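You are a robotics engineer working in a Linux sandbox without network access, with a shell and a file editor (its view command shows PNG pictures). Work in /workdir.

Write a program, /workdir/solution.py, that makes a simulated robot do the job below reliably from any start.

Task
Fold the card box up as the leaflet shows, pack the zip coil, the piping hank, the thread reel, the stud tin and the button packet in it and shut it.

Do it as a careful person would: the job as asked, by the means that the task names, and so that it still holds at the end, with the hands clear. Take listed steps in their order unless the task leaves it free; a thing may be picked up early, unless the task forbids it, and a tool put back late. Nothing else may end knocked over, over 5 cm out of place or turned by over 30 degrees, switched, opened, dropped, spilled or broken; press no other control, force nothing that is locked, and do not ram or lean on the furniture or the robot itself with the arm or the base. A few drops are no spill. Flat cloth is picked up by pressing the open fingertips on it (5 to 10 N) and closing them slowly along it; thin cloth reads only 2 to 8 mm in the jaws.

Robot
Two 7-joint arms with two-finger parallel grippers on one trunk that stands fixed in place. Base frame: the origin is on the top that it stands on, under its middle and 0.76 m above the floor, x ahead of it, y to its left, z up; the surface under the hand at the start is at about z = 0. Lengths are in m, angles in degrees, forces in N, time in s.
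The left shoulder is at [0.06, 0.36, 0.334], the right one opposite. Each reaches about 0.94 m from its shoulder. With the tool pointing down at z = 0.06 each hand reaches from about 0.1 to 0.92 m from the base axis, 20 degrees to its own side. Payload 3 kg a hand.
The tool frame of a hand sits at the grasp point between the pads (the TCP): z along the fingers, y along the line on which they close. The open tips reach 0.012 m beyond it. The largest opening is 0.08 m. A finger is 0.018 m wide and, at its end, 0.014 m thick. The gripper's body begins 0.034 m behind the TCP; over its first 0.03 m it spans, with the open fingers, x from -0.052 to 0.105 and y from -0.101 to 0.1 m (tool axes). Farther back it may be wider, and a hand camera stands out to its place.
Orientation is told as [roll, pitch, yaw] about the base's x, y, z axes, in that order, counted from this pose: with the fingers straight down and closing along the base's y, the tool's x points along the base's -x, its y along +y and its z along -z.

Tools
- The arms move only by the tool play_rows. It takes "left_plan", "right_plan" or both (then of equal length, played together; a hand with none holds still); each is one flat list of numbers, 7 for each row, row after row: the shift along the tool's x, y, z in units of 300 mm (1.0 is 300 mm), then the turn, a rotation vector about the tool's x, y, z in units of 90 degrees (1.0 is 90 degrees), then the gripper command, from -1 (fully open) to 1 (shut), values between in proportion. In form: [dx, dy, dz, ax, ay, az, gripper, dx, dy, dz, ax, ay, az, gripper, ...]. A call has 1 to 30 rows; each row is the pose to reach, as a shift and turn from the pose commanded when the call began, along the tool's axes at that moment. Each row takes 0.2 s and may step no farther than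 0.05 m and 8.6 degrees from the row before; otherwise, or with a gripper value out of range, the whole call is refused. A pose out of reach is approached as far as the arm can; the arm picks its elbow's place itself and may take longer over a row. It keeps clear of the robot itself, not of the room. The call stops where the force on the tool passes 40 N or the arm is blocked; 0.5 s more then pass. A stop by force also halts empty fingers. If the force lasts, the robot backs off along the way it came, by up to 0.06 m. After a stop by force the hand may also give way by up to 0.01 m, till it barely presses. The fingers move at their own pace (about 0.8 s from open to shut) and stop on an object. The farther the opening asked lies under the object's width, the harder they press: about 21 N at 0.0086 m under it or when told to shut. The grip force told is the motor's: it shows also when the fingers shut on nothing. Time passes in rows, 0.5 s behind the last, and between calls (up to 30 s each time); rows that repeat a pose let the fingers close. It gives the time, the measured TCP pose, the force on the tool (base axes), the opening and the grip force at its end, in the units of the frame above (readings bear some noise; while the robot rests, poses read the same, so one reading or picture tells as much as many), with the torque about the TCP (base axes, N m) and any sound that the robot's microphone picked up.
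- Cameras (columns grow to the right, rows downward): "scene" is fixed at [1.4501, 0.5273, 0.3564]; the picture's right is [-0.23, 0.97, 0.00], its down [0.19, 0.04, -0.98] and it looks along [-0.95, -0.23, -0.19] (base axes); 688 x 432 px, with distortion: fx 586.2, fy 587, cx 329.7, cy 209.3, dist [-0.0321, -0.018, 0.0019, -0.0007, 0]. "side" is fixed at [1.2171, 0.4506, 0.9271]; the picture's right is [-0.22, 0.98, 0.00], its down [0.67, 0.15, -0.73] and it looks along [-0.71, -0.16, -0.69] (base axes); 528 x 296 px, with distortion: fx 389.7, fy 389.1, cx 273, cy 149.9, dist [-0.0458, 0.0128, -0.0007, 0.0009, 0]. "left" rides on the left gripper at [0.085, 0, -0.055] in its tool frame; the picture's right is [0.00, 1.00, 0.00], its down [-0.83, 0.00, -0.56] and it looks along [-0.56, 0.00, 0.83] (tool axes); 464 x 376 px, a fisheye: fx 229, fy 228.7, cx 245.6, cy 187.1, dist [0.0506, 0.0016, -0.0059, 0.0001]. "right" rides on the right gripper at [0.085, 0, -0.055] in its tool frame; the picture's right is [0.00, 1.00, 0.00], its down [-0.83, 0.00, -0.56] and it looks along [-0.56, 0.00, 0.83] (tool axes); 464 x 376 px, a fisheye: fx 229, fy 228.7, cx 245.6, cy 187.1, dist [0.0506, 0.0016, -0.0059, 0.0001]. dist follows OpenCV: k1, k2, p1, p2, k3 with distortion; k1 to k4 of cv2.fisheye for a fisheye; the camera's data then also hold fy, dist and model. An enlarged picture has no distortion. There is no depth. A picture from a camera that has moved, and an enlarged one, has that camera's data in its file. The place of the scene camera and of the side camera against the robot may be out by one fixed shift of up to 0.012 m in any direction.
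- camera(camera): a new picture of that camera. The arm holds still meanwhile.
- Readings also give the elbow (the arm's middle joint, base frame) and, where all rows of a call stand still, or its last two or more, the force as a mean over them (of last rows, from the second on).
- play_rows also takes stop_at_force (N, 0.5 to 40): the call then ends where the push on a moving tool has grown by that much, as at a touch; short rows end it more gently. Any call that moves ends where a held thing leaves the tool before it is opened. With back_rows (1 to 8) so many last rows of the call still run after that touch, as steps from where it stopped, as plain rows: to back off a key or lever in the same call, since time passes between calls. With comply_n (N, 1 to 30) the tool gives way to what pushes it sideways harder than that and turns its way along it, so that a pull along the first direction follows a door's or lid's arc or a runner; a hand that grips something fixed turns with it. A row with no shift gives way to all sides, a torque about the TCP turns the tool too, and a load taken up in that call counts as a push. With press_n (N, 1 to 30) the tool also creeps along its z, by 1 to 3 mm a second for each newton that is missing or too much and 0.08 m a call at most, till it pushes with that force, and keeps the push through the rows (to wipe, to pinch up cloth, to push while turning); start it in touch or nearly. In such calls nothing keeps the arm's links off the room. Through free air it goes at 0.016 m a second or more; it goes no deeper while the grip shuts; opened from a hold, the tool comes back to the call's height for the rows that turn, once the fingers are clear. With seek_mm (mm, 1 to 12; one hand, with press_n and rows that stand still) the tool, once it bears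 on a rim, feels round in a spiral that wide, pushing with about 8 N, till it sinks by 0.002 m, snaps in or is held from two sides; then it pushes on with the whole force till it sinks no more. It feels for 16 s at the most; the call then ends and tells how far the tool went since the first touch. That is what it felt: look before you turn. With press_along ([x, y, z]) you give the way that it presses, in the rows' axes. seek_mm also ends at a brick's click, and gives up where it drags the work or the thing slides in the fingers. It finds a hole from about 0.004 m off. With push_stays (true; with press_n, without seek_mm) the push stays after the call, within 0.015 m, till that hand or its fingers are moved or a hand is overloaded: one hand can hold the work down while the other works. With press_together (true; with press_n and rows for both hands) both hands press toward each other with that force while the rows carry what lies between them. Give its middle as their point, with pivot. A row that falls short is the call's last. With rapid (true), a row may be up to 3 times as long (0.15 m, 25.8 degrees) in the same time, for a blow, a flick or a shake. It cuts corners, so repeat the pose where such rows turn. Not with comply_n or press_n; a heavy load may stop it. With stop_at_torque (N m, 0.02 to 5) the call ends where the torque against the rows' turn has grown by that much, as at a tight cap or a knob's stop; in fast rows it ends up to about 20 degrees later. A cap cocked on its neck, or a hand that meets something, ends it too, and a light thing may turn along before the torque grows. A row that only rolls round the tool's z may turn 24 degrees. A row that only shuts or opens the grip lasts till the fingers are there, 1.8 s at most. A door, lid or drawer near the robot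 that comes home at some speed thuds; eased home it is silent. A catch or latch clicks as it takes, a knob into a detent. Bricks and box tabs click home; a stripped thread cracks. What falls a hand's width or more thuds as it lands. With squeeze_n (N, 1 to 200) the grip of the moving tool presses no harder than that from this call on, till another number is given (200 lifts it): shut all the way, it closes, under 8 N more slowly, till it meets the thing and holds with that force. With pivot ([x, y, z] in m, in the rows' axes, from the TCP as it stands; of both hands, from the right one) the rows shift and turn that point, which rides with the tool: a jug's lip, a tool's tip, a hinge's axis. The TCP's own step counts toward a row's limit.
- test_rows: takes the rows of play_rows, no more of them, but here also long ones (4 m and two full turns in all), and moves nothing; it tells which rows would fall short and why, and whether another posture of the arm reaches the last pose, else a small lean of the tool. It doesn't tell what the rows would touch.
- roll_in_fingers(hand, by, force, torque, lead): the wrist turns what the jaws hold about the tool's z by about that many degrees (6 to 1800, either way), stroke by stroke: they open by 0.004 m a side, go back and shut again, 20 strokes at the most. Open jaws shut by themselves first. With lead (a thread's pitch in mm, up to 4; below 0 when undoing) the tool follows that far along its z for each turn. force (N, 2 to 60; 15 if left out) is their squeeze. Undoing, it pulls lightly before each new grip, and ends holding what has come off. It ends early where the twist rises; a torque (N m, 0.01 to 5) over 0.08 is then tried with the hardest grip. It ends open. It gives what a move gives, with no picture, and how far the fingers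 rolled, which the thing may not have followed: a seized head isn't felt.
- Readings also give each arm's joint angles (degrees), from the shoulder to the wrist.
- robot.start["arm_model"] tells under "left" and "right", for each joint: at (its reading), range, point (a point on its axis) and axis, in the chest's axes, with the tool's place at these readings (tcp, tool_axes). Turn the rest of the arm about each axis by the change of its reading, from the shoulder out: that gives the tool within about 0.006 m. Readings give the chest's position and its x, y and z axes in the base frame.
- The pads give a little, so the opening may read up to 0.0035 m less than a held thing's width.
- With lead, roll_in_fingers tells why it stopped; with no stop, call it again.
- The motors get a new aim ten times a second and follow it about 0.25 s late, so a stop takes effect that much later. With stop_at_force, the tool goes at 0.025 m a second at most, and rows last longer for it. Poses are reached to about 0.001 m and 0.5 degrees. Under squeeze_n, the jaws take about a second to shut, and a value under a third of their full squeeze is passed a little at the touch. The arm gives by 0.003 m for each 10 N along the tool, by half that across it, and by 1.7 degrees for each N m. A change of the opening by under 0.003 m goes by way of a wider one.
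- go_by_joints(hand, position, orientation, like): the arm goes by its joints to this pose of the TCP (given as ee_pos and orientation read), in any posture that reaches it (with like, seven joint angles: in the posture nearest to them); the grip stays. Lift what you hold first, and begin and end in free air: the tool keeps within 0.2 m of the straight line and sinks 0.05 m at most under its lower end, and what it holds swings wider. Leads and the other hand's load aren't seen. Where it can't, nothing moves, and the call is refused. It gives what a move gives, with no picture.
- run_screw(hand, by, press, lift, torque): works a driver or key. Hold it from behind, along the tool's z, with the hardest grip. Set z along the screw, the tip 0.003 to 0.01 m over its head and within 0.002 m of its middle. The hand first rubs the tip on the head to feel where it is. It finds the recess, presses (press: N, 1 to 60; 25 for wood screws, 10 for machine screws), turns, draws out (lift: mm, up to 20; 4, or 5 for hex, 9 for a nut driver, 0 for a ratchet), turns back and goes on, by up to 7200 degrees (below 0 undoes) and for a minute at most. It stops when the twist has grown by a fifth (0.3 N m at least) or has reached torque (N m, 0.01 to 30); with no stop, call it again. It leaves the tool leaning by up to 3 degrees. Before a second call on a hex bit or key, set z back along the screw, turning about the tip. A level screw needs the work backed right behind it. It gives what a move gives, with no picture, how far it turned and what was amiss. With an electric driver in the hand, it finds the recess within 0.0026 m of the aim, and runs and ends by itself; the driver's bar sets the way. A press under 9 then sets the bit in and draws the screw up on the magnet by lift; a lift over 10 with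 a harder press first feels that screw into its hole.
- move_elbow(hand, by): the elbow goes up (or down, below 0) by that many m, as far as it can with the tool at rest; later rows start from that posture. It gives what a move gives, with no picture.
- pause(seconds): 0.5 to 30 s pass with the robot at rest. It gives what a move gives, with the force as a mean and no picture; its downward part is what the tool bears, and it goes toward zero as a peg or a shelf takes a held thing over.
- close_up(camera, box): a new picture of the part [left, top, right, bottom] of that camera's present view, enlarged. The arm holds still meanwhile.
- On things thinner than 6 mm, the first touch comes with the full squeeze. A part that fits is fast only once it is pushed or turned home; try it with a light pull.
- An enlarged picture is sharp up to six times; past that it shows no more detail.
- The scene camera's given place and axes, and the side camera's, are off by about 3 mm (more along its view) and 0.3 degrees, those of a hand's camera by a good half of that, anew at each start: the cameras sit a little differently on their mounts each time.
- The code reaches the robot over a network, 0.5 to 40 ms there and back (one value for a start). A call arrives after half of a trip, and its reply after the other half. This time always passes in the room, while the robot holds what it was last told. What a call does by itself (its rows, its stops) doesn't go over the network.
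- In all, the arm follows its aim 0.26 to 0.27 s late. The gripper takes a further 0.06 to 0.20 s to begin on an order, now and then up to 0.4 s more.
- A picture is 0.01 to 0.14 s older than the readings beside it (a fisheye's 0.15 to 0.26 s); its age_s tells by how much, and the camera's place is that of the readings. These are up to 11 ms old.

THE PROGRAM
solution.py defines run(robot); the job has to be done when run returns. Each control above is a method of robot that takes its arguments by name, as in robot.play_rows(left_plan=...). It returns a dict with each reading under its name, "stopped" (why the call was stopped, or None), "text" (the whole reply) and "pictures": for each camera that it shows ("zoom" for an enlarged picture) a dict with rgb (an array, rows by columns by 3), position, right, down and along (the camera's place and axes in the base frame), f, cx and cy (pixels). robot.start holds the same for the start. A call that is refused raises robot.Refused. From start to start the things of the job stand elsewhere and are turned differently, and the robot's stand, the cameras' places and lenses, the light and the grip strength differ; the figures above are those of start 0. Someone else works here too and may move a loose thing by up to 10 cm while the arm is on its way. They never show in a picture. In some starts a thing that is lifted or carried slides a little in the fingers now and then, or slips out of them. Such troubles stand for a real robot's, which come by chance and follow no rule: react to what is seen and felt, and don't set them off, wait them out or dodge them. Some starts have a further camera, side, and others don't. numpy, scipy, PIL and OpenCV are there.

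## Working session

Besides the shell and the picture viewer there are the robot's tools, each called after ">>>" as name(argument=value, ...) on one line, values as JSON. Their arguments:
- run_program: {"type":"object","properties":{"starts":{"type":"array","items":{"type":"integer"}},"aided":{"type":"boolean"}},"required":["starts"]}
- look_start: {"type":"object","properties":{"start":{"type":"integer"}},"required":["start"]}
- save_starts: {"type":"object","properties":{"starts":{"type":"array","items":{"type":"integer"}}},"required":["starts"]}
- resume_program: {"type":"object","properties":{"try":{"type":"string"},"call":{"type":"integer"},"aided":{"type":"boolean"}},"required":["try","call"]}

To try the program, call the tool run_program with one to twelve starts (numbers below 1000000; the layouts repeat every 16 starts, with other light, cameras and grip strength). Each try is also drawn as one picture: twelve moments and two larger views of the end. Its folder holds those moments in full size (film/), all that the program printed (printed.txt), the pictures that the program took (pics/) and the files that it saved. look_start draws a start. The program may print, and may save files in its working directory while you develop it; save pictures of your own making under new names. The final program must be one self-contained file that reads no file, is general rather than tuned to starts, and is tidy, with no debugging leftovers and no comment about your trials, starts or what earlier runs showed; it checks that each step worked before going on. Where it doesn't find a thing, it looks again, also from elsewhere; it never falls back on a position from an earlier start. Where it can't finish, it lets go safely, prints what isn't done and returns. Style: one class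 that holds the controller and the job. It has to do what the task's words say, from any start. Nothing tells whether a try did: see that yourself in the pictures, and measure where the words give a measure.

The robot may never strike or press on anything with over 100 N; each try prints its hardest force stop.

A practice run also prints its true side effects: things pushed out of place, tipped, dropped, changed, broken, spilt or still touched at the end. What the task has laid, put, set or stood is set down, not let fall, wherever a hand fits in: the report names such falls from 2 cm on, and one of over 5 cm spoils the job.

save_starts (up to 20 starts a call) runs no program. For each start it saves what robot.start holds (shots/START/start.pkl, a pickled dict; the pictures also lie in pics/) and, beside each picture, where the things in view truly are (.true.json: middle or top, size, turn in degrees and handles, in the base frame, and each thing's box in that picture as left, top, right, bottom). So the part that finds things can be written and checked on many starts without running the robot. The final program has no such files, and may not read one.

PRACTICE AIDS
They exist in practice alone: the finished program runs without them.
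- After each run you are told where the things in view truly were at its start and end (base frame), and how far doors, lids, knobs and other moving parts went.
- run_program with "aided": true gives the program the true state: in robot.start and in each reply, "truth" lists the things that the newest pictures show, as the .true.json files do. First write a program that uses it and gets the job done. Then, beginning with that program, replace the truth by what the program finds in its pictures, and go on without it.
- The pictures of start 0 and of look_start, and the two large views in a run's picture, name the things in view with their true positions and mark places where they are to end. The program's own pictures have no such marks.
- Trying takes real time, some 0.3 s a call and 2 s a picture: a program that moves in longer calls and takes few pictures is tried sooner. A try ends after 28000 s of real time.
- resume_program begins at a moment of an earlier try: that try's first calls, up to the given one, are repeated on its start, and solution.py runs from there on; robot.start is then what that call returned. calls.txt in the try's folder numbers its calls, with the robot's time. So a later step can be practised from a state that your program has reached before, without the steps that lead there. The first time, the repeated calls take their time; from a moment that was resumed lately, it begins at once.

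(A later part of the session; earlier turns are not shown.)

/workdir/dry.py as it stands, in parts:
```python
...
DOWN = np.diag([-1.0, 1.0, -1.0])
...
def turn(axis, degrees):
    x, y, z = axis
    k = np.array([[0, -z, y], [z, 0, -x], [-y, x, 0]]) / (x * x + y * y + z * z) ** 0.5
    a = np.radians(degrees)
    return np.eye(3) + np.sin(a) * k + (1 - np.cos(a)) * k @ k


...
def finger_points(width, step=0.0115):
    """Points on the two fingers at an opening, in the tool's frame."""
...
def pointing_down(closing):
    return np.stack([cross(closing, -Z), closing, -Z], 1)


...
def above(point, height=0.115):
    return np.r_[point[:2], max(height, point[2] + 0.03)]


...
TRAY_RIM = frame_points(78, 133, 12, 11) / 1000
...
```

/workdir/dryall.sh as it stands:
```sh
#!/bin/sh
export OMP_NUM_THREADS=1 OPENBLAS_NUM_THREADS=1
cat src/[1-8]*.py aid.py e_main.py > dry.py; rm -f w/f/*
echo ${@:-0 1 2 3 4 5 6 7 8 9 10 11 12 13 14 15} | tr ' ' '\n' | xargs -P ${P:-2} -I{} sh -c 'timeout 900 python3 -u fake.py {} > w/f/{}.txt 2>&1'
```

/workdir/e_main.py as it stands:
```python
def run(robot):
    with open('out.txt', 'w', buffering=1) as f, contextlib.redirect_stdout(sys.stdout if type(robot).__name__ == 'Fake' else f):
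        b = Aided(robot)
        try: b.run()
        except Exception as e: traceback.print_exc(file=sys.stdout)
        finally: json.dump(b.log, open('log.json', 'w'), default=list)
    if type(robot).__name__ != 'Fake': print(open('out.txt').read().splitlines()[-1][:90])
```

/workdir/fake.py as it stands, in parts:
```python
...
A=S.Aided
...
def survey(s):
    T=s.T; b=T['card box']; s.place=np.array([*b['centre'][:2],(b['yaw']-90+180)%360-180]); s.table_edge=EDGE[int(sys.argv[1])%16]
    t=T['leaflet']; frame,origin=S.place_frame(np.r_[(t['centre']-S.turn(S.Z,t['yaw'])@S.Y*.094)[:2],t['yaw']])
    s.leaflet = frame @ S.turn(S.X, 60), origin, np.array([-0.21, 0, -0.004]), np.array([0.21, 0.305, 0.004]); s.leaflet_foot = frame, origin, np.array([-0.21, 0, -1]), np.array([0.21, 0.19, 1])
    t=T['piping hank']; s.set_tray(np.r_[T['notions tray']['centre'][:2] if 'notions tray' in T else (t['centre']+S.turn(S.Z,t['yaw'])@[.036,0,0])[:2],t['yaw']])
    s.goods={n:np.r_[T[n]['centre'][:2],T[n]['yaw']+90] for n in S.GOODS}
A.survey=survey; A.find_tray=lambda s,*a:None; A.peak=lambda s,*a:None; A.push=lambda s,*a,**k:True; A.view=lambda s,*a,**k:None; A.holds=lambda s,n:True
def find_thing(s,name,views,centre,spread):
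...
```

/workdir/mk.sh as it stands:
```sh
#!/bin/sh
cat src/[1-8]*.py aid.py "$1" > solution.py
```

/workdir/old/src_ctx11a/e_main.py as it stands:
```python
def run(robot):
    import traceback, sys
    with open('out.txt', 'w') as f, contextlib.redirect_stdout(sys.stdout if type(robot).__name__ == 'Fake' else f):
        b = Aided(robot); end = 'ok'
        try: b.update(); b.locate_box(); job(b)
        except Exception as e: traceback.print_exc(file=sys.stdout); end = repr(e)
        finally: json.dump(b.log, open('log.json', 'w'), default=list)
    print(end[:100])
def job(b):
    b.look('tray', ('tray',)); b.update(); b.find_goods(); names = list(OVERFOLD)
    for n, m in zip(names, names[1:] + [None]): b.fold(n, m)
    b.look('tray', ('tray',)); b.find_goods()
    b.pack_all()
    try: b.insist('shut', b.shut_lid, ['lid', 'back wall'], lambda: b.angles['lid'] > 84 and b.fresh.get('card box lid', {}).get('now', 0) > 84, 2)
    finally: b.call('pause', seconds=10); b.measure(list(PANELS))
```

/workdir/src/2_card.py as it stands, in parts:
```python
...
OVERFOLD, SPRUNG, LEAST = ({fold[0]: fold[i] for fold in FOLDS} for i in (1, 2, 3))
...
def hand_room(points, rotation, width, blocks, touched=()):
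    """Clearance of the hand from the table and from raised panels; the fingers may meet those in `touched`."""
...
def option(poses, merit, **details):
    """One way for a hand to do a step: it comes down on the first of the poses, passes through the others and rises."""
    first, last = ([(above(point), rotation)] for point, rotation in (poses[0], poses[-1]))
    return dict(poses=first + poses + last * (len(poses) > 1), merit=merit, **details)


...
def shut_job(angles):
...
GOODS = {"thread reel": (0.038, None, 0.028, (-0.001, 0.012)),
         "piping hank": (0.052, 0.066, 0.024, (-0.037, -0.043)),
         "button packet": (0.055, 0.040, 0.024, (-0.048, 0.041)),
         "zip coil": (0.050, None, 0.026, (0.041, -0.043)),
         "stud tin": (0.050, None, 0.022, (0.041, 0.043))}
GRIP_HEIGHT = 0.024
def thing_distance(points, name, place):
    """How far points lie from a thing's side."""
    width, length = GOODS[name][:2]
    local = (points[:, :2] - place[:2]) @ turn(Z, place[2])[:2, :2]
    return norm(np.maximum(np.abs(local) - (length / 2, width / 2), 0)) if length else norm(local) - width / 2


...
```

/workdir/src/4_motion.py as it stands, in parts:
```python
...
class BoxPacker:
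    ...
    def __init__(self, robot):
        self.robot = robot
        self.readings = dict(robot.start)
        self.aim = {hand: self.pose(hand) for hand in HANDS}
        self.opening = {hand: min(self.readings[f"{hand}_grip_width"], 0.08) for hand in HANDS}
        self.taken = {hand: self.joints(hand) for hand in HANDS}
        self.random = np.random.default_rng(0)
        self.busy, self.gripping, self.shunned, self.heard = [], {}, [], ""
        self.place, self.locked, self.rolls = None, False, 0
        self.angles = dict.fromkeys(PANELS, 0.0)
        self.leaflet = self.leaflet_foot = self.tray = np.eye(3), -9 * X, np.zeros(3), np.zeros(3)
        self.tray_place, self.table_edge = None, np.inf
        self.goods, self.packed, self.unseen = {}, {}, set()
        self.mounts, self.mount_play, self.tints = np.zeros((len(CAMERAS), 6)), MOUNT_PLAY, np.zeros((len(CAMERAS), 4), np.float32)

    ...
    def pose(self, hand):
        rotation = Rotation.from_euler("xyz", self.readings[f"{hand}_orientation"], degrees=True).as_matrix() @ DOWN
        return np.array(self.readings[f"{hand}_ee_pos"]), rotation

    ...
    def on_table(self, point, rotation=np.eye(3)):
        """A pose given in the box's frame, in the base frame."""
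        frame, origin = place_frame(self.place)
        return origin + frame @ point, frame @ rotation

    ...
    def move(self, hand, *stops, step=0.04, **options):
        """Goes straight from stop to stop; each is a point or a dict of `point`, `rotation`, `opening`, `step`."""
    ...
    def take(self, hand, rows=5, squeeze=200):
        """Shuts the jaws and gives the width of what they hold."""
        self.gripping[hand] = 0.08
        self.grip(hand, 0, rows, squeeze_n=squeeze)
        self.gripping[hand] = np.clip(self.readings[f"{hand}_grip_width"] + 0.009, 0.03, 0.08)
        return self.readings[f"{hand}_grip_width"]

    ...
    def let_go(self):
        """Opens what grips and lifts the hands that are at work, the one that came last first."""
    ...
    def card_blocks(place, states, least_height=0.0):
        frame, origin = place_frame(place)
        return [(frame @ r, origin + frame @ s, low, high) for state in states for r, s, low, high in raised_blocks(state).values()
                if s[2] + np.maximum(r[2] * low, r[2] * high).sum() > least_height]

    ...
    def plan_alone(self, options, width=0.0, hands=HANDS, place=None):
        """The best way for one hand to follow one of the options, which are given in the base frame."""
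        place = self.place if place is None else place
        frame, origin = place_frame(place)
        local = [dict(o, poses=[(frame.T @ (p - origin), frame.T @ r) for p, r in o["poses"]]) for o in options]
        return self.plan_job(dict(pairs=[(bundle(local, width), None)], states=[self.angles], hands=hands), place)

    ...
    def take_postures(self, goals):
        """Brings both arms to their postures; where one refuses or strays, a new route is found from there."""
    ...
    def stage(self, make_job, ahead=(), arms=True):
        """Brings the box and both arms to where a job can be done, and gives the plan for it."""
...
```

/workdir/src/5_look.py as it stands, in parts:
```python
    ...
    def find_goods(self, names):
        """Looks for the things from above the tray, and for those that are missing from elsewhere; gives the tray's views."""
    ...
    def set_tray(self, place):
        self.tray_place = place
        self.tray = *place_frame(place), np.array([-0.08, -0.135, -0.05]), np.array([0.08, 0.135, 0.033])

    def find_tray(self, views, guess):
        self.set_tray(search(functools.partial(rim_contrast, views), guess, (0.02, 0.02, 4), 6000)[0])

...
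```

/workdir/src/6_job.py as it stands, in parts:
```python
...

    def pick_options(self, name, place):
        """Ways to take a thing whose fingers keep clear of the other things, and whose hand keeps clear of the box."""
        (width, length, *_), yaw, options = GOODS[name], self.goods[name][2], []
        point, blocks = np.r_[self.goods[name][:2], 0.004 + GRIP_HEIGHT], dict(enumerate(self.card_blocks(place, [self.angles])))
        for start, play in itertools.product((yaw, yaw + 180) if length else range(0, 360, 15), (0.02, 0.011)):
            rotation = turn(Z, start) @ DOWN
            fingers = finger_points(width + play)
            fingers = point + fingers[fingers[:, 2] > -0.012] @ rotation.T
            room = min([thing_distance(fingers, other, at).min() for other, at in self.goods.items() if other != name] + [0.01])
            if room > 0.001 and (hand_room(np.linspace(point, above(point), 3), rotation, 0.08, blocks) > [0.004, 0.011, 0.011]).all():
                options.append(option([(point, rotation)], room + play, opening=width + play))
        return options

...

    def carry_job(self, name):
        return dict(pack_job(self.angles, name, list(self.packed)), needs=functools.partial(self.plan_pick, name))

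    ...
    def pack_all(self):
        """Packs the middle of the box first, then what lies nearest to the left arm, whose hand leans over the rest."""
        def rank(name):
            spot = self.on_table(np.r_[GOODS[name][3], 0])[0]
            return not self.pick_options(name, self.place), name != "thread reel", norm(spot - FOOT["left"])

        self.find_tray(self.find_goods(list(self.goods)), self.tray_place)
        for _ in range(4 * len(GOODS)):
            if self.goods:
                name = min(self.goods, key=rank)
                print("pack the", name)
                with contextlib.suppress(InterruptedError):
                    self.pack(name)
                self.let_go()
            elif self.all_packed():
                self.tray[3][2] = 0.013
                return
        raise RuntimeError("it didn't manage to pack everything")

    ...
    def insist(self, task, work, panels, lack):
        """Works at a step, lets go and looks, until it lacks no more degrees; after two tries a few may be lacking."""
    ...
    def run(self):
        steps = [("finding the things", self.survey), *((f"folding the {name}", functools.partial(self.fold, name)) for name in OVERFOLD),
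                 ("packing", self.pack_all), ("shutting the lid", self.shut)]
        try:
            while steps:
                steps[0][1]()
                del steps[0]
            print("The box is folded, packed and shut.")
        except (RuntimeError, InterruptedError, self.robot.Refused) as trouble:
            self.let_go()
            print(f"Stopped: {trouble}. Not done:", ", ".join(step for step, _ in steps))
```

```bash
cd /workdir; cp -r src old/src_b8; python3 - <<'E'
p='src/6_job.py'; s=open(p).read()
a=s.index('    def pick_options'); b=s.index('    def carry_job')
s=s[:a]+'''    def grasp_room(self, point, rotation, opening, blocks, name=None):
        """Clearance of the fingers from all things but the named one; none where the hand would meet the box."""
        fingers = finger_points(opening)
        fingers = point + fingers[fingers[:, 2] > -0.012] @ rotation.T
        room = min([thing_distance(fingers, other, at).min() for other, at in self.goods.items() if other != name] + [0.01])
        way = np.linspace(point, above(point), 3)
        return room if room > 0.001 and (hand_room(way, rotation, 0.08, dict(enumerate(blocks))) > [0.004, 0.011, 0.011]).all() else 0

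    def plan_in_tray(self, options, place=None):
        tray, self.tray = self.tray, (*self.tray[:3], self.tray[3] * [1, 1, 0])
        plan, self.tray = self.plan_alone(options, 0.08, ("left",), place), tray
        return plan

    def slide_tray(self, x):
        """Pinches the tray's rim between the things, slides it to that distance from the robot and looks at it."""
        shift, blocks, options = (x - self.tray_place[0]) * X, self.card_blocks(self.place, [self.angles]), []
        for spot, flip in itertools.product(TRAY_RIM[np.abs(TRAY_RIM[:, 1]) < 0.07], (1, -1)):
            point, rotation = self.tray[1] + self.tray[0] @ spot + Z * 0.0055, self.tray[0] @ pointing_down(flip * X)
            room = self.grasp_room(point, rotation, 0.02, blocks)
            options += [option([(point, rotation), (point + shift, rotation)], room - 0.1 * abs(spot[1]))] * bool(room)
        plan = self.plan_in_tray(options)
        if plan and self.take_postures(plan["postures"]):
            point = self.on_table(*plan["work"]["poses"][1])[0]
            self.busy.append("left")
            self.move("left", dict(point=point + Z * 0.04, opening=0.02), step=0.02, squeeze_n=200)
            self.move("left", point, stop_at_force=12)
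            if self.take("left", squeeze=15) > 0.001:
                with contextlib.suppress(InterruptedError):
                    self.move("left", point + shift, step=0.005)
                self.set_tray(self.tray_place + (self.pose("left")[0] - point) * [1, 1, 0])
            self.let_go()
        self.find_tray(self.find_goods(list(self.goods)), self.tray_place)

    def move_tray(self, x):
        self.insist("slide the tray", lambda: self.slide_tray(x), [], lambda: 1000 * abs(self.tray_place[0] - x) - 10)

    def make_room(self):
        """Slides the tray away for a while if it stands so near that the blank can't be turned."""
        if self.tray_place[0] < 0.52:
            self.tray_home = self.tray_place
            self.move_tray(min(self.tray_place[0] + 0.09, 0.555))

    def restore_tray(self):
        """Takes the box to where it can be shut beside the tray's own place, and slides the tray back there."""
        if self.tray_home is not None:
            place = self.tray_place
            self.set_tray(self.tray_home + 0.015 * X)
            self.stage(lambda: shut_job(self.angles), arms=False)
            self.set_tray(place)
            self.move_tray(self.tray_home[0] + 0.015)

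    def pick_options(self, name, place):
        (width, length, *_), yaw, options = GOODS[name], self.goods[name][2], []
        point, blocks = np.r_[self.goods[name][:2], 0.004 + GRIP_HEIGHT], self.card_blocks(place, [self.angles])
        for start, play in itertools.product((yaw, yaw + 180) if length else range(0, 360, 15), (0.02, 0.011)):
            rotation = turn(Z, start) @ DOWN
            room = self.grasp_room(point, rotation, width + play, blocks, name)
            options += [option([(point, rotation)], room + play, opening=width + play)] * bool(room)
        return options

    def plan_pick(self, name, place):
        return self.plan_in_tray(self.pick_options(name, place), place)

'''+s[b:]
s=s.replace('''                self.tray[3][2] = 0.013
                return
''','''                return self.set_tray(self.tray_place)
''')
s=s.replace('''        steps = [("finding the things", self.survey), *((f"folding the {name}", functools.partial(self.fold, name)) for name in OVERFOLD),
                 ("packing", self.pack_all), ("shutting the lid", self.shut)]''','''        steps = [("finding the things", self.survey), ("making room", self.make_room),
                 *((f"folding the {name}", functools.partial(self.fold, name)) for name in OVERFOLD),
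                 ("packing", self.pack_all), ("putting the tray back", self.restore_tray), ("shutting the lid", self.shut)]''')
open(p,'w').write(s)
p='src/5_look.py'; s=open(p).read()
s=s.replace("np.array([0.08, 0.135, 0.033])","np.array([0.08, 0.135, 0.033 if self.goods else 0.013])"); open(p,'w').write(s)
p='src/4_motion.py'; s=open(p).read()
s=s.replace("self.tray_place, self.table_edge = None, np.inf","self.tray_place, self.tray_home, self.table_edge = None, None, np.inf"); open(p,'w').write(s)
s=open('fake.py').read()
s=s.replace("    t=T['piping hank']; s.set_tray","    s.goods={n:np.r_[T[n]['centre'][:2],T[n]['yaw']+90] for n in S.GOODS}\n    t=T['piping hank']; s.set_tray")
s=s.replace("A.survey=survey;","_st=A.set_tray\ndef set_tray(s,p):\n    if s.tray_place is not None: s.goods={n:g+(p-s.tray_place) for n,g in s.goods.items()}\n    _st(s,p)\nA.set_tray=set_tray\nA.survey=survey;")
open('fake_new.py','w').write(s)
E
sleep 150; tail -qn1 w/f/*.txt
```

```text
The box is folded, packed and shut.
The box is folded, packed and shut.
The box is folded, packed and shut.
The box is folded, packed and shut.
The box is folded, packed and shut.
The box is folded, packed and shut.
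The box is folded, packed and shut.
The box is folded, packed and shut.
The box is folded, packed and shut.
The box is folded, packed and shut.
The box is folded, packed and shut.
The box is folded, packed and shut.
The box is folded, packed and shut.
The box is folded, packed and shut.
The box is folded, packed and shut.
```

```bash
cd /workdir; grep -l -i "FAKE\|Trace" w/f/*; cp fake_new.py fake.py; timeout 400 ./dryall.sh 6; cat w/f/6.txt
```

```text
w/f/11.txt
w/f/13.txt
w/f/14.txt
w/f/15.txt
w/f/5.txt
slide the tray
fold the left side
  slide [ 0.142  0.177 12.   ] -> [  0.255   0.175 -36.   ] room 0.005 cpu=3
  #19 right works, clear 0.018 [ 0.  0. 90.] hold [-0.     0.066  0.018] [ 0. 35. 45.]
   crack -1.2
   t=71 cpu=4 [  0.255   0.175 -36.   ]
fold the right side
  #35 left works, clear 0.018 [-15.   0. -90.] hold [ 0.    -0.062  0.018] [  0. -20.  90.]
   crack -0.7
   t=114 cpu=4 [  0.255   0.175 -36.   ]
fold the left front ear
  slide [  0.255   0.175 -36.   ] -> [  0.33    0.205 -78.   ] room 0.012 cpu=6
  #58 right works, clear 0.018 [ -4.  -3. 145.] hold [-0.172  0.066  0.018] [ 0. 20. 60.]
   t=155 cpu=6 [  0.33    0.205 -78.   ]
fold the right front ear
  #69 right works, clear 0.018 [   4.   -3. -145.] hold [-0.218  0.066  0.018] [  0.  20. 120.]
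   t=179 cpu=6 [  0.33    0.205 -78.   ]
fold the left back ear
  slide [  0.33    0.205 -78.   ] -> [  0.285   0.16  -30.   ] room 0.008 cpu=8
  #87 right works, clear 0.008 [  -4.    3. -145.] hold [0.17  0.07  0.015] [0. 0. 0.]
   crimp 0.003
   t=223 cpu=8 [  0.285   0.16  -30.   ]
fold the right back ear
  slide [  0.285   0.16  -30.   ] -> [  0.255   0.19  -96.   ] room 0.008 cpu=11
  #112 left works, clear 0.008 [ -4.  11. -36.] hold [0.115 0.    0.015] [  0.   0. 120.]
   crimp 0.003
   t=277 cpu=11 [  0.255   0.19  -96.   ]
fold the front wall
  slide [  0.255   0.19  -96.   ] -> [0.24  0.145 6.   ] room 0.010 cpu=14
  #134 left works, clear 0.016 [  0.   0. 180.] hold [-0.074  0.     0.015] [   0.    0. -135.]
   crack -0.4
   t=322 cpu=15 [0.24  0.145 6.   ]
fold the inner wall
  slide [0.24  0.145 6.   ] -> [   0.3     0.34 -102.  ] room 0.011 cpu=18
  #153 right works, clear 0.013 [ 0.  0. 90.] hold [-0.115 -0.06   0.018] [  0.  35. 180.]
   t=347 cpu=18 [   0.3     0.34 -102.  ]
  #163 right works, clear 0.013 [  0.   0. -90.] hold [-0.115 -0.06   0.018] [  0.  35. 180.]
   top 0.0673 [0.6 1.  0.2]
22 12 3 4 7 9    t=386 cpu=18 [   0.3     0.34 -102.  ]
fold the tuck
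  slide [   0.3     0.34 -102.  ] -> [ 0.33  0.43 84.  ] room 0.015 cpu=22
  #189 right works, clear 0.010 [0. 0. 0.] hold [-0.178 -0.05   0.015] [  0.   0. 180.]
   crack -1.1
   t=438 cpu=24 [ 0.33  0.43 84.  ]
fold the left wing
  slide [ 0.33  0.43 84.  ] -> [ 0.3    0.325 96.   ] room 0.015 cpu=29
  #209 left works, clear 0.007 [ 0.  0. 90.] hold [-0.257  0.052  0.021] [ 15.  19. 140.]
   crack -0.4
   t=487 cpu=30 [ 0.3    0.325 96.   ]
fold the right wing
  #226 right works, clear 0.011 [-15.   0. -90.] hold [-0.249 -0.063  0.018] [14.  0. 90.]
   crack -0.7
   t=531 cpu=32 [ 0.3    0.325 96.   ]
fold the back wall
  #240 right works, clear 0.005 [-2.  5. -0.] hold [-0.005 -0.102  0.043] [  0. -30. 180.]
   t=556 cpu=32 [ 0.3    0.325 96.   ]
pack the thread reel
  slide [ 0.3    0.325 96.   ] -> [ 0.375  0.13  12.   ] room 0.010 cpu=34
  #262 left works, clear 0.018 [0. 0. 0.]
pack the button packet
  #273 left works, clear 0.016 [0. 0. 0.]
pack the stud tin
  #284 left works, clear 0.018 [0. 0. 0.]
pack the piping hank
  #295 left works, clear 0.018 [0. 0. 0.]
pack the zip coil
  #306 left works, clear 0.018 [0. 0. 0.]
  slide [ 0.375  0.13  12.   ] -> [   0.24    0.22 -120.  ] room -0.011 cpu=39
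  #325 left works, clear 0.008 [ 0.  0. 90.] hold [0.152 0.035 0.026] [ 0.  0. 90.]
slide the tray
shut the lid
  #335 left works, clear 0.008 [ 0.  0. 90.] hold [0.152 0.035 0.026] [  0.   0. -90.]
   tuck 72 [-0.3 -0.7 -1.1] [0.6 1.  0.2]
   tuck 77 [-0.3 -0.7 -1.1] [0.6 1.  0.2]
   tuck 81 [-0.3 -0.7 -1.1] [0.6 1.  0.2]
   tuck 84 [-0.3 -0.7 -1.1] [0.6 1.  0.2]
   tuck 86 [-0.3 -0.7 -1.1] [0.6 1.  0.2]
   tuck 88 [-0.3 -0.7 -1.1] [0.6 1.  0.2]
FAKE out of reach left [0.] [[  13.   -9.  -48. -175.  -56.  161.   50.]]
FAKE out of reach left [0.00000005] [[  12.  -23.  -47. -176.  -54.  148.   47.]]
   t=750 cpu=40 [   0.24    0.22 -120.  ]
The box is folded, packed and shut.
```

```bash
cd /workdir; timeout 400 ./dryall.sh 5 11 13 14; grep -B3 "FAKE" w/f/*.txt | cut -c1-150; grep -n "LIMITS" -A3 src/1_arm.py | head -12
```

```text
w/f/11.txt-   tuck 84 [-0.1  0.3 -0.3] [ 0.4 -0.3  0.1]
w/f/11.txt-   tuck 86 [-0.1  0.3 -0.3] [ 0.4 -0.3  0.1]
w/f/11.txt-   tuck 88 [-0.1  0.3 -0.3] [ 0.4 -0.3  0.1]
w/f/11.txt:FAKE out of reach left [0.00000001] [[  -0.    2.   14. -154.  -12.  149. -120.]]
--
w/f/13.txt-  slide [  0.375   0.31  -90.   ] -> [   0.315    0.4   -144.   ] room 0.008 cpu=8
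w/f/13.txt-  #79 left works, clear 0.013 [  -4.    3. -145.] hold [0.17  0.07  0.015] [  0.   0. -60.]
w/f/13.txt-   crimp 0.003
w/f/13.txt:FAKE out of reach left [0.01890403] [[ -39.  -11.   77. -162.   30.  157.  -26.]]
--
w/f/14.txt-fold the right back ear
w/f/14.txt-  #91 left works, clear 0.018 [ -4.  11. -36.] hold [0.115 0.    0.015] [  0.   0. 120.]
w/f/14.txt-   crimp 0.003
w/f/14.txt:FAKE out of reach left [0.00228913] [[  69.  -11.  -72. -161.   -0.  148.   47.]]
--
w/f/5.txt-  slide [ 0.3   0.37 84.  ] -> [  0.33   0.31 -78.  ] room 0.006 cpu=13
w/f/5.txt-  #121 left works, clear 0.018 [ -4.  -3. -35.] hold [ 0.17  -0.07   0.015] [  0.   0. 180.]
w/f/5.txt-   crimp 0.003
w/f/5.txt:FAKE out of reach left [0.01405684] [[ -27.   -9.   48. -166.   19.  160.   81.]]
87:LIMITS = {hand: np.radians([[-164, -99, -164, -174, -164, 1, low], [164, 99, 164, -6, 164, 213, low + 328]])
88-          for hand, low in (("left", -119), ("right", -209))}
89-PARKED = {"left": np.radians([(35, -25, 0, -135, 0, 110, 30), (75, -20, 0, -125, 0, 105, 60), (0, -15, 0, -105, 0, 90, 0)]),
90-          "right": np.radians([(30, -25, 0, -115, 0, 90, 0), (45, -20, 0, -95, 0, 75, 0), (0, -30, 0, -115, 0, 85, 0)])}
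--
137:    low, high = LIMITS[hand]
138-    grid, inwards = np.arange(low[6], high[6], np.radians(step)), FOOT[hand] + 0.333 * Z - points + 0.207 * rotations[..., 2]
139-    in_plane = np.arctan2(-dot(rotations[..., 1], inwards), dot(rotations[..., 0], inwards))
140-    index, q7 = np.repeat(np.arange(len(points)), len(grid)), (grid + (in_plane[:, None] - low[6]) % np.radians(step)).ravel()
```

```bash
cd /workdir; ./mk.sh e_main.py; python3 -c "import solution"; rm -rf old/src_b8; cp -r src old/src_b8
```

```text
(no output)
```

>>> run_program(starts=[97,98,100,101,102,103,104,105,107,109,110,111], aided=true)

```text
start 97: the program ran to its end; ended at 979 s after 680 calls; force stops 2, the hardest at 41 N; side effects: none; picture: runs/077_start97/film.png
truly, at the start (base frame, m): card box middle [0.25, 0.243, 0.002], turned 95.0 degrees; zip coil middle [0.519, 0.179, 0.017], turned -3.0 degrees; card box inside top [0.248, 0.243, 0.003], turned 95.0 degrees; piping hank middle [0.524, 0.269, 0.016], turned -3.0 degrees; thread reel middle [0.597, 0.215, 0.018], turned -3.0 degrees; stud tin middle [0.601, 0.325, 0.015], turned -3.0 degrees; button packet middle [0.529, 0.364, 0.016], turned -3.0 degrees; leaflet middle [0.406, -0.085, 0.133], turned 166.0 degrees; card box right front ear middle [0.352, 0.379, 0.002], turned to -0.0 degrees (shut 90.0, open 0.0); card box right side middle [0.24, 0.371, 0.002], turned to 0.0 degrees (shut 90.0, open 0.0); card box left front ear middle [0.372, 0.124, 0.002], turned to -0.0 degrees (shut 90.0, open 0.0); card box inner wall middle [0.422, 0.257, 0.002], turned to -0.0 degrees (shut 90.0, open 0.0); notions tray middle [0.56, 0.267, 0.006], turned -3.0 degrees; card box wall top middle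 [0.393, 0.254, 0.002], turned to -0.0 degrees (shut 90.0, open 0.0); card box front wall middle [0.363, 0.252, 0.002], turned to -0.0 degrees (shut 90.0, open 0.0); card box right back ear middle [0.128, 0.362, 0.002], turned to 0.0 degrees (shut 90.0, open 0.0)
truly, at the end (base frame, m): card box middle [0.314, 0.305, 0.002], turned -30.0 degrees; zip coil middle [0.258, 0.29, 0.016], turned -153.0 degrees; card box inside top [0.315, 0.306, 0.003], turned -30.0 degrees; piping hank middle [0.296, 0.36, 0.015], turned 151.0 degrees; thread reel middle [0.332, 0.3, 0.017], turned -96.0 degrees; stud tin middle [0.334, 0.248, 0.014], turned 162.0 degrees; button packet middle [0.377, 0.327, 0.015], turned 150.0 degrees; card box lid middle [0.318, 0.311, 0.051], turned to 94.6 degrees (shut 90.0, open 0.0); card box wall top middle [0.273, 0.232, 0.055], turned to 82.0 degrees (shut 90.0, open 0.0); card box inner wall middle [0.275, 0.235, 0.029], turned to 97.2 degrees (shut 90.0, open 0.0); card box back wall middle [0.358, 0.381, 0.028], turned to 87.7 degrees (shut 90.0, open 0.0); card box lid flap middle [0.277, 0.239, 0.026], turned to 85.2 degrees (shut 90.0, open 0.0); card box left lid wing middle [0.233, 0.356, 0.03], turned to 91.7 degrees (shut 90.0, open 0.0); card box front wall middle [0.272, 0.229, 0.028], turned to 89.5 degrees (shut 90.0, open 0.0); card box right lid wing middle [0.4, 0.261, 0.03], turned to 92.9 degrees (shut 90.0, open 0.0); card box left side middle [0.226, 0.355, 0.028], turned to 89.7 degrees (shut 90.0, open 0.0)
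truly, parts that move: card box right front ear turns from 90 (shut) to 0 (open) degrees: -0 at the start, -32.3 to 149.7 on the way, 89.6 at the end; card box right side turns from 90 (shut) to 0 (open) degrees: 0 at the start, 0 to 149.8 on the way, 90 at the end; card box left front ear turns from 90 (shut) to 0 (open) degrees: -0 at the start, -75.3 to 150.1 on the way, 89.6 at the end; card box inner wall turns from 90 (shut) to 0 (open) degrees: -0 at the start, -0.4 to 110.7 on the way, 97.2 at the end; card box wall top turns from 90 (shut) to 0 (open) degrees: -0 at the start, -0.3 to 97.5 on the way, 82 at the end; card box front wall turns from 90 (shut) to 0 (open) degrees: -0 at the start, -0.6 to 90.5 on the way, 89.5 at the end; card box right back ear turns from 90 (shut) to 0 (open) degrees: 0 at the start, -39.7 to 172 on the way, 89.5 at the end; card box left side turns from 90 (shut) to 0 (open) degrees: 0 at the start, 0 to 160.8 on the way, 89.7 at the end
The box is folded, packed and shut.

start 98: the program ran to its end; ended at 1031 s after 703 calls; force stops 3, the hardest at 43 N; side effects: none; picture: runs/077_start98/film.png
truly, at the start (base frame, m): card box middle [0.235, 0.299, 0.002], turned 91.0 degrees; zip coil middle [0.607, 0.293, 0.017], turned -179.0 degrees; card box inside top [0.233, 0.299, 0.003], turned 91.0 degrees; piping hank middle [0.609, 0.203, 0.016], turned -179.0 degrees; thread reel middle [0.532, 0.252, 0.018], turned -179.0 degrees; stud tin middle [0.536, 0.142, 0.015], turned -179.0 degrees; button packet middle [0.611, 0.108, 0.016], turned -179.0 degrees; card box right front ear middle [0.345, 0.429, 0.002], turned to -0.0 degrees (shut 90.0, open 0.0); notions tray middle [0.573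, 0.202, 0.006], turned -179.0 degrees; card box right side middle [0.232, 0.427, 0.002], turned to -0.0 degrees (shut 90.0, open 0.0); card box front wall middle [0.348, 0.301, 0.002], turned to -0.0 degrees (shut 90.0, open 0.0); card box wall top middle [0.378, 0.302, 0.002], turned to -0.0 degrees (shut 90.0, open 0.0); card box inner wall middle [0.408, 0.302, 0.002], turned to -0.0 degrees (shut 90.0, open 0.0); card box left front ear middle [0.35, 0.173, 0.002], turned to -0.0 degrees (shut 90.0, open 0.0); card box right back ear middle [0.12, 0.424, 0.002], turned to 0.0 degrees (shut 90.0, open 0.0); leaflet middle [0.289, -0.112, 0.133], turned 171.0 degrees
truly, at the end (base frame, m): card box middle [0.356, 0.319, 0.002], turned -30.0 degrees; zip coil middle [0.297, 0.304, 0.016], turned 1.0 degrees; card box inside top [0.357, 0.321, 0.003], turned -30.0 degrees; piping hank middle [0.336, 0.371, 0.015], turned -29.0 degrees; thread reel middle [0.367, 0.31, 0.017], turned -90.0 degrees; stud tin middle [0.375, 0.265, 0.014], turned 91.0 degrees; button packet middle [0.417, 0.341, 0.015], turned -30.0 degrees; card box wall top middle [0.315, 0.247, 0.055], turned to 81.8 degrees (shut 90.0, open 0.0); card box front wall middle [0.313, 0.244, 0.028], turned to 89.5 degrees (shut 90.0, open 0.0); card box inner wall middle [0.317, 0.25, 0.029], turned to 97.3 degrees (shut 90.0, open 0.0); card box lid flap middle [0.319, 0.254, 0.026], turned to 85.2 degrees (shut 90.0, open 0.0); card box left front ear middle [0.252, 0.282, 0.028], turned to 89.6 degrees (shut 90.0, open 0.0); card box right front ear middle [0.377, 0.211, 0.027], turned to 89.6 degrees (shut 90.0, open 0.0); card box lid middle [0.36, 0.325, 0.051], turned to 94.6 degrees (shut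 90.0, open 0.0); card box back wall middle [0.399, 0.395, 0.028], turned to 87.7 degrees (shut 90.0, open 0.0); card box right lid wing middle [0.443, 0.275, 0.03], turned to 90.2 degrees (shut 90.0, open 0.0)
truly, parts that move: card box right front ear turns from 90 (shut) to 0 (open) degrees: -0 at the start, -73.1 to 148.9 on the way, 89.6 at the end; card box right side turns from 90 (shut) to 0 (open) degrees: -0 at the start, -0 to 160 on the way, 91.1 at the end; card box front wall turns from 90 (shut) to 0 (open) degrees: -0 at the start, -1 to 90.5 on the way, 89.5 at the end; card box wall top turns from 90 (shut) to 0 (open) degrees: -0 at the start, -0.3 to 97.5 on the way, 81.8 at the end; card box inner wall turns from 90 (shut) to 0 (open) degrees: -0 at the start, -0.6 to 110.9 on the way, 97.3 at the end; card box left front ear turns from 90 (shut) to 0 (open) degrees: -0 at the start, -61 to 150 on the way, 89.6 at the end; card box right back ear turns from 90 (shut) to 0 (open) degrees: 0 at the start, -75.2 to 172 on the way, 89.5 at the end; card box left side turns from 90 (shut) to 0 (open) degrees: 0 at the start, 0 to 158.1 on the way, 89.7 at the end
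The box is folded, packed and shut.

start 100: the program ran to its end; ended at 1083 s after 773 calls; force stops 0; side effects: none; picture: runs/077_start100/film.png
truly, at the start (base frame, m): card box middle [0.279, 0.179, 0.002], turned 112.0 degrees; zip coil middle [0.6, 0.366, 0.017], turned -175.0 degrees; card box inside top [0.278, 0.178, 0.003], turned 112.0 degrees; piping hank middle [0.607, 0.276, 0.016], turned -175.0 degrees; thread reel middle [0.527, 0.32, 0.018], turned -175.0 degrees; stud tin middle [0.538, 0.211, 0.015], turned -175.0 degrees; button packet middle [0.615, 0.182, 0.016], turned -175.0 degrees; card box right front ear middle [0.335, 0.34, 0.002], turned to -0.0 degrees (shut 90.0, open 0.0); leaflet middle [0.391, -0.145, 0.133], turned 172.0 degrees; card box right side middle [0.231, 0.297, 0.002], turned to 0.0 degrees (shut 90.0, open 0.0); card box left front ear middle [0.432, 0.103, 0.002], turned to -0.0 degrees (shut 90.0, open 0.0); card box inner wall middle [0.439, 0.244, 0.002], turned to -0.0 degrees (shut 90.0, open 0.0); card box wall top middle [0.412, 0.233, 0.002], turned to -0.0 degrees (shut 90.0, open 0.0); card box front wall middle [0.384, 0.222, 0.002], turned to -0.0 degrees (shut 90.0, open 0.0); card box left side middle [0.328, 0.06, 0.002], turned to 0.0 degrees (shut 90.0, open 0.0); notions tray middle [0.571, 0.273, 0.006], turned -175.0 degrees
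truly, at the end (base frame, m): card box middle [0.311, 0.305, 0.002], turned -29.0 degrees; zip coil middle [0.251, 0.286, 0.016], turned -41.0 degrees; card box inside top [0.312, 0.307, 0.003], turned -29.0 degrees; piping hank middle [0.293, 0.359, 0.015], turned -29.0 degrees; thread reel middle [0.324, 0.297, 0.017], turned -68.0 degrees; stud tin middle [0.33, 0.249, 0.014], turned 35.0 degrees; button packet middle [0.374, 0.324, 0.015], turned -30.0 degrees; card box lid middle [0.315, 0.311, 0.051], turned to 94.6 degrees (shut 90.0, open 0.0); card box wall top middle [0.27, 0.232, 0.055], turned to 81.6 degrees (shut 90.0, open 0.0); card box inner wall middle [0.272, 0.236, 0.029], turned to 97.5 degrees (shut 90.0, open 0.0); card box back wall middle [0.354, 0.382, 0.028], turned to 87.8 degrees (shut 90.0, open 0.0); card box lid flap middle [0.274, 0.24, 0.026], turned to 85.2 degrees (shut 90.0, open 0.0); card box left lid wing middle [0.23, 0.356, 0.031], turned to 94.2 degrees (shut 90.0, open 0.0); card box right lid wing middle [0.397, 0.262, 0.03], turned to 91.4 degrees (shut 90.0, open 0.0); card box front wall middle [0.268, 0.23, 0.028], turned to 89.5 degrees (shut 90.0, open 0.0); card box left side middle [0.223, 0.355, 0.028], turned to 90.4 degrees (shut 90.0, open 0.0)
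truly, parts that move: card box right front ear turns from 90 (shut) to 0 (open) degrees: -0 at the start, -62.5 to 148.9 on the way, 89.6 at the end; card box right side turns from 90 (shut) to 0 (open) degrees: 0 at the start, 0 to 158.9 on the way, 89.9 at the end; card box left front ear turns from 90 (shut) to 0 (open) degrees: -0 at the start, -73.6 to 149.7 on the way, 89.6 at the end; card box inner wall turns from 90 (shut) to 0 (open) degrees: -0 at the start, -0.9 to 110.4 on the way, 97.5 at the end; card box wall top turns from 90 (shut) to 0 (open) degrees: -0 at the start, -0.1 to 97 on the way, 81.6 at the end; card box front wall turns from 90 (shut) to 0 (open) degrees: -0 at the start, -2.9 to 90.5 on the way, 89.5 at the end; card box left side turns from 90 (shut) to 0 (open) degrees: 0 at the start, 0 to 161.1 on the way, 90.4 at the end; card box left back ear turns from 90 (shut) to 0 (open) degrees: 0 at the start, -73.5 to 172 on the way, 89.5 at the end
The box is folded, packed and shut.

start 101: the program ran to its end; ended at 995 s after 669 calls; force stops 1, the hardest at 40 N; side effects: none; picture: runs/077_start101/film.png
truly, at the start (base frame, m): card box middle [0.252, 0.215, 0.002], turned 62.0 degrees; zip coil middle [0.52, 0.127, 0.017], turned 2.0 degrees; card box inside top [0.25, 0.216, 0.003], turned 62.0 degrees; piping hank middle [0.517, 0.217, 0.016], turned 2.0 degrees; thread reel middle [0.594, 0.169, 0.018], turned 2.0 degrees; stud tin middle [0.589, 0.279, 0.015], turned 2.0 degrees; button packet middle [0.513, 0.312, 0.016], turned 2.0 degrees; card box right side middle [0.311, 0.329, 0.002], turned to 0.0 degrees (shut 90.0, open 0.0); iron heat dial middle [0.92, -0.035, 0.087],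 turned to 0.0 degrees (shut 0.0, open 270.0); card box right front ear middle [0.411, 0.277, 0.002], turned to -0.0 degrees (shut 90.0, open 0.0); card box right back ear middle [0.211, 0.381, 0.002], turned to 0.0 degrees (shut 90.0, open 0.0); swivel cord sleeve middle [0.92, -0.158, 0.094], turned to 0.0 degrees (shut 0.0, open 360.0); notions tray middle [0.553, 0.218, 0.006], turned 2.0 degrees; iron middle [0.92, -0.02, 0.084], turned -90.0 degrees; iron rest middle [0.92, -0.015, 0.004], turned 90.0 degrees; card box inner wall middle [0.405, 0.136, 0.002], turned to -0.0 degrees (shut 90.0, open 0.0)
truly, at the end (base frame, m): card box middle [0.307, 0.13, 0.002], turned -83.0 degrees; zip coil middle [0.26, 0.168, 0.016], turned -171.0 degrees; card box inside top [0.308, 0.13, 0.003], turned -83.0 degrees; piping hank middle [0.338, 0.177, 0.015], turned -83.0 degrees; thread reel middle [0.31, 0.117, 0.017], turned 174.0 degrees; stud tin middle [0.269, 0.081, 0.014], turned 159.0 degrees; button packet middle [0.361, 0.091, 0.015], turned 97.0 degrees; card box lid middle [0.314, 0.13, 0.051], turned to 94.6 degrees (shut 90.0, open 0.0); card box wall top middle [0.224, 0.12, 0.055], turned to 81.9 degrees (shut 90.0, open 0.0); card box back wall middle [0.394, 0.14, 0.028], turned to 87.8 degrees (shut 90.0, open 0.0); card box inner wall middle [0.228, 0.12, 0.029], turned to 97.2 degrees (shut 90.0, open 0.0); card box lid flap middle [0.232, 0.121, 0.026], turned to 85.2 degrees (shut 90.0, open 0.0); card box left lid wing middle [0.3, 0.226, 0.03], turned to 91.7 degrees (shut 90.0, open 0.0); card box right lid wing middle [0.322, 0.034, 0.03], turned to 91.6 degrees (shut 90.0, open 0.0); card box front wall middle [0.221, 0.119, 0.028], turned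 to 89.5 degrees (shut 90.0, open 0.0); card box left side middle [0.295, 0.23, 0.028], turned to 90.2 degrees (shut 90.0, open 0.0)
truly, parts that move: card box right side turns from 90 (shut) to 0 (open) degrees: 0 at the start, 0 to 153.4 on the way, 89.7 at the end; iron heat dial turns from 0 (shut) to 270 (open) degrees: 0 at the start, 0 to 0 on the way, 0 at the end; card box right front ear turns from 90 (shut) to 0 (open) degrees: -0 at the start, -46.6 to 149.8 on the way, 89.6 at the end; card box right back ear turns from 90 (shut) to 0 (open) degrees: 0 at the start, -53.2 to 172 on the way, 89.7 at the end; swivel cord sleeve turns from 0 (shut) to 360 (open) degrees: 0 at the start, 0 to 0 on the way, 0 at the end; card box inner wall turns from 90 (shut) to 0 (open) degrees: -0 at the start, -0 to 108.3 on the way, 97.2 at the end; card box front wall turns from 90 (shut) to 0 (open) degrees: -0 at the start, -1.5 to 90.5 on the way, 89.5 at the end; card box left front ear turns from 90 (shut) to 0 (open) degrees: -0 at the start, -74.6 to 148.4 on the way, 89.6 at the end
The box is folded, packed and shut.

start 102: the program ran to its end; ended at 108 s after 86 calls; force stops 0; side effects: none; picture: runs/077_start102/film.png
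truly, at the start (base frame, m): card box middle [0.142, 0.177, 0.002], turned 102.0 degrees; zip coil middle [0.477, 0.406, 0.017], turned -173.0 degrees; card box inside top [0.14, 0.177, 0.003], turned 102.0 degrees; piping hank middle [0.488, 0.316, 0.016], turned -173.0 degrees; thread reel middle [0.407, 0.356, 0.018], turned -173.0 degrees; stud tin middle [0.423, 0.248, 0.015], turned -173.0 degrees; button packet middle [0.5, 0.222, 0.016], turned -173.0 degrees; iron heat dial middle [0.82, 0.015, 0.087], turned to 0.0 degrees (shut 0.0, open 270.0); iron middle [0.82, 0.03, 0.084], turned -90.0 degrees; notions tray middle [0.453, 0.312, 0.006], turned -173.0 degrees; leaflet middle [0.313, -0.133, 0.133], turned -175.0 degrees; swivel cord sleeve middle [0.82, -0.108, 0.094], turned to 0.0 degrees (shut 0.0, open 360.0); card box right front ear middle [0.225, 0.326, 0.002], turned to -0.0 degrees (shut 90.0, open 0.0); iron rest middle [0.82, 0.035, 0.004], turned 90.0 degrees; card box left front ear middle [0.279, 0.076, 0.002], turned to -0.0 degrees (shut 90.0, open 0.0); card box inner wall middle [0.311, 0.213, 0.002], turned to -0.0 degrees (shut 90.0, open 0.0)
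truly, at the end (base frame, m): card box middle [0.142, 0.177, 0.002], turned 102.0 degrees; zip coil middle [0.481, 0.404, 0.017], turned -173.0 degrees; card box inside top [0.14, 0.177, 0.003], turned 102.0 degrees; piping hank middle [0.493, 0.315, 0.016], turned -173.0 degrees; thread reel middle [0.414, 0.303, 0.018], turned -170.0 degrees; stud tin middle [0.427, 0.246, 0.015], turned -173.0 degrees; button packet middle [0.505, 0.221, 0.016], turned -173.0 degrees; notions tray middle [0.457, 0.311, 0.006], turned -173.0 degrees; card box inner wall middle [0.311, 0.213, 0.002], turned to -0.0 degrees (shut 90.0, open 0.0); card box wall top middle [0.282, 0.207, 0.002], turned to -0.0 degrees (shut 90.0, open 0.0); card box right front ear middle [0.225, 0.326, 0.002], turned to -0.0 degrees (shut 90.0, open 0.0); card box front wall middle [0.253, 0.201, 0.002], turned to -0.0 degrees (shut 90.0, open 0.0); card box left front ear middle [0.279, 0.076, 0.002], turned to -0.0 degrees (shut 90.0, open 0.0); card box right side middle [0.115, 0.302, 0.002], turned to 0.0 degrees (shut 90.0, open 0.0); card box left side middle [0.169, 0.052, 0.002], turned to 0.0 degrees (shut 90.0, open 0.0); card box right back ear middle [0.005, 0.278, 0.002], turned to 0.0 degrees (shut 90.0, open 0.0)
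truly, parts that move: iron heat dial turns from 0 (shut) to 270 (open) degrees: 0 at the start, 0 to 0 on the way, 0 at the end; swivel cord sleeve turns from 0 (shut) to 360 (open) degrees: 0 at the start, 0 to 0 on the way, 0 at the end; card box right front ear turns from 90 (shut) to 0 (open) degrees: -0 at the start, -0 to -0 on the way, -0 at the end; card box left front ear turns from 90 (shut) to 0 (open) degrees: -0 at the start, -0 to -0 on the way, -0 at the end; card box inner wall turns from 90 (shut) to 0 (open) degrees: -0 at the start, -0 to -0 on the way, -0 at the end; card box left side turns from 90 (shut) to 0 (open) degrees: 0 at the start, 0 to 0 on the way, 0 at the end; card box left back ear turns from 90 (shut) to 0 (open) degrees: 0 at the start, 0 to 0 on the way, 0 at the end; card box back wall turns from 90 (shut) to 0 (open) degrees: -0 at the start, -0 to -0 on the way, -0 at the end
Stopped: it didn't manage to slide the tray. Not done: making room, folding the left side,

start 103: the program ran to its end; ended at 865 s after 580 calls; force stops 0; side effects: none; picture: runs/077_start103/film.png
truly, at the start (base frame, m): card box middle [0.264, 0.223, 0.002], turned 107.0 degrees; zip coil middle [0.663, 0.121, 0.017], turned 29.0 degrees; card box inside top [0.263, 0.222, 0.003], turned 107.0 degrees; piping hank middle [0.619, 0.2, 0.016], turned 29.0 degrees; thread reel middle [0.71, 0.193, 0.018], turned 29.0 degrees; stud tin middle [0.655, 0.288, 0.015], turned 29.0 degrees; button packet middle [0.573, 0.283, 0.016], turned 29.0 degrees; card box left front ear middle [0.41, 0.134, 0.002], turned to -0.0 degrees (shut 90.0, open 0.0); leaflet middle [0.324, -0.156, 0.133], turned 174.0 degrees; card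 box right front ear middle [0.334, 0.378, 0.002], turned to -0.0 degrees (shut 90.0, open 0.0); notions tray middle [0.651, 0.217, 0.006], turned 29.0 degrees; card box inner wall middle [0.429, 0.274, 0.002], turned to -0.0 degrees (shut 90.0, open 0.0); card box wall top middle [0.401, 0.265, 0.002], turned to -0.0 degrees (shut 90.0, open 0.0); card box left side middle [0.302, 0.1, 0.002], turned to 0.0 degrees (shut 90.0, open 0.0); card box front wall middle [0.372, 0.256, 0.002], turned to -0.0 degrees (shut 90.0, open 0.0); card box right side middle [0.226, 0.345, 0.002], turned to 0.0 degrees (shut 90.0, open 0.0)
truly, at the end (base frame, m): card box middle [0.371, 0.304, 0.002], turned -36.0 degrees; zip coil middle [0.311, 0.297, 0.016], turned -171.0 degrees; card box inside top [0.372, 0.306, 0.003], turned -36.0 degrees; piping hank middle [0.357, 0.361, 0.015], turned 144.0 degrees; thread reel middle [0.381, 0.299, 0.017], turned -112.0 degrees; stud tin middle [0.384, 0.246, 0.014], turned -156.0 degrees; button packet middle [0.434, 0.321, 0.015], turned 144.0 degrees; card box wall top middle [0.322, 0.237, 0.055], turned to 82.4 degrees (shut 90.0, open 0.0); card box front wall middle [0.32, 0.234, 0.028], turned to 89.5 degrees (shut 90.0, open 0.0); card box inner wall middle [0.324, 0.24, 0.029], turned to 96.7 degrees (shut 90.0, open 0.0); card box lid flap middle [0.327, 0.243, 0.026], turned to 85.2 degrees (shut 90.0, open 0.0); card box left front ear middle [0.264, 0.279, 0.028], turned to 89.6 degrees (shut 90.0, open 0.0); card box right front ear middle [0.38, 0.195, 0.027], turned to 89.6 degrees (shut 90.0, open 0.0); card box lid middle [0.375, 0.31, 0.051], turned to 94.6 degrees (shut 90.0, open 0.0); card box back wall middle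 [0.422, 0.375, 0.028], turned to 87.8 degrees (shut 90.0, open 0.0); card box left side middle [0.288, 0.364, 0.028], turned to 90.0 degrees (shut 90.0, open 0.0)
truly, parts that move: card box left front ear turns from 90 (shut) to 0 (open) degrees: -0 at the start, -61.5 to 149.7 on the way, 89.6 at the end; card box right front ear turns from 90 (shut) to 0 (open) degrees: -0 at the start, -73.6 to 149.7 on the way, 89.6 at the end; card box inner wall turns from 90 (shut) to 0 (open) degrees: -0 at the start, -0.5 to 108.2 on the way, 96.7 at the end; card box wall top turns from 90 (shut) to 0 (open) degrees: -0 at the start, -0.2 to 96.6 on the way, 82.4 at the end; card box left side turns from 90 (shut) to 0 (open) degrees: 0 at the start, 0 to 158.4 on the way, 90 at the end; card box front wall turns from 90 (shut) to 0 (open) degrees: -0 at the start, -2 to 90.5 on the way, 89.5 at the end; card box right side turns from 90 (shut) to 0 (open) degrees: 0 at the start, 0 to 161.2 on the way, 91.1 at the end; card box left back ear turns from 90 (shut) to 0 (open) degrees: 0 at the start, -69.6 to 172 on the way, 89.5 at the end
The box is folded, packed and shut.

start 104: the program ran to its end; ended at 1035 s after 699 calls; force stops 2, the hardest at 40 N; side effects: none; picture: runs/077_start104/film.png
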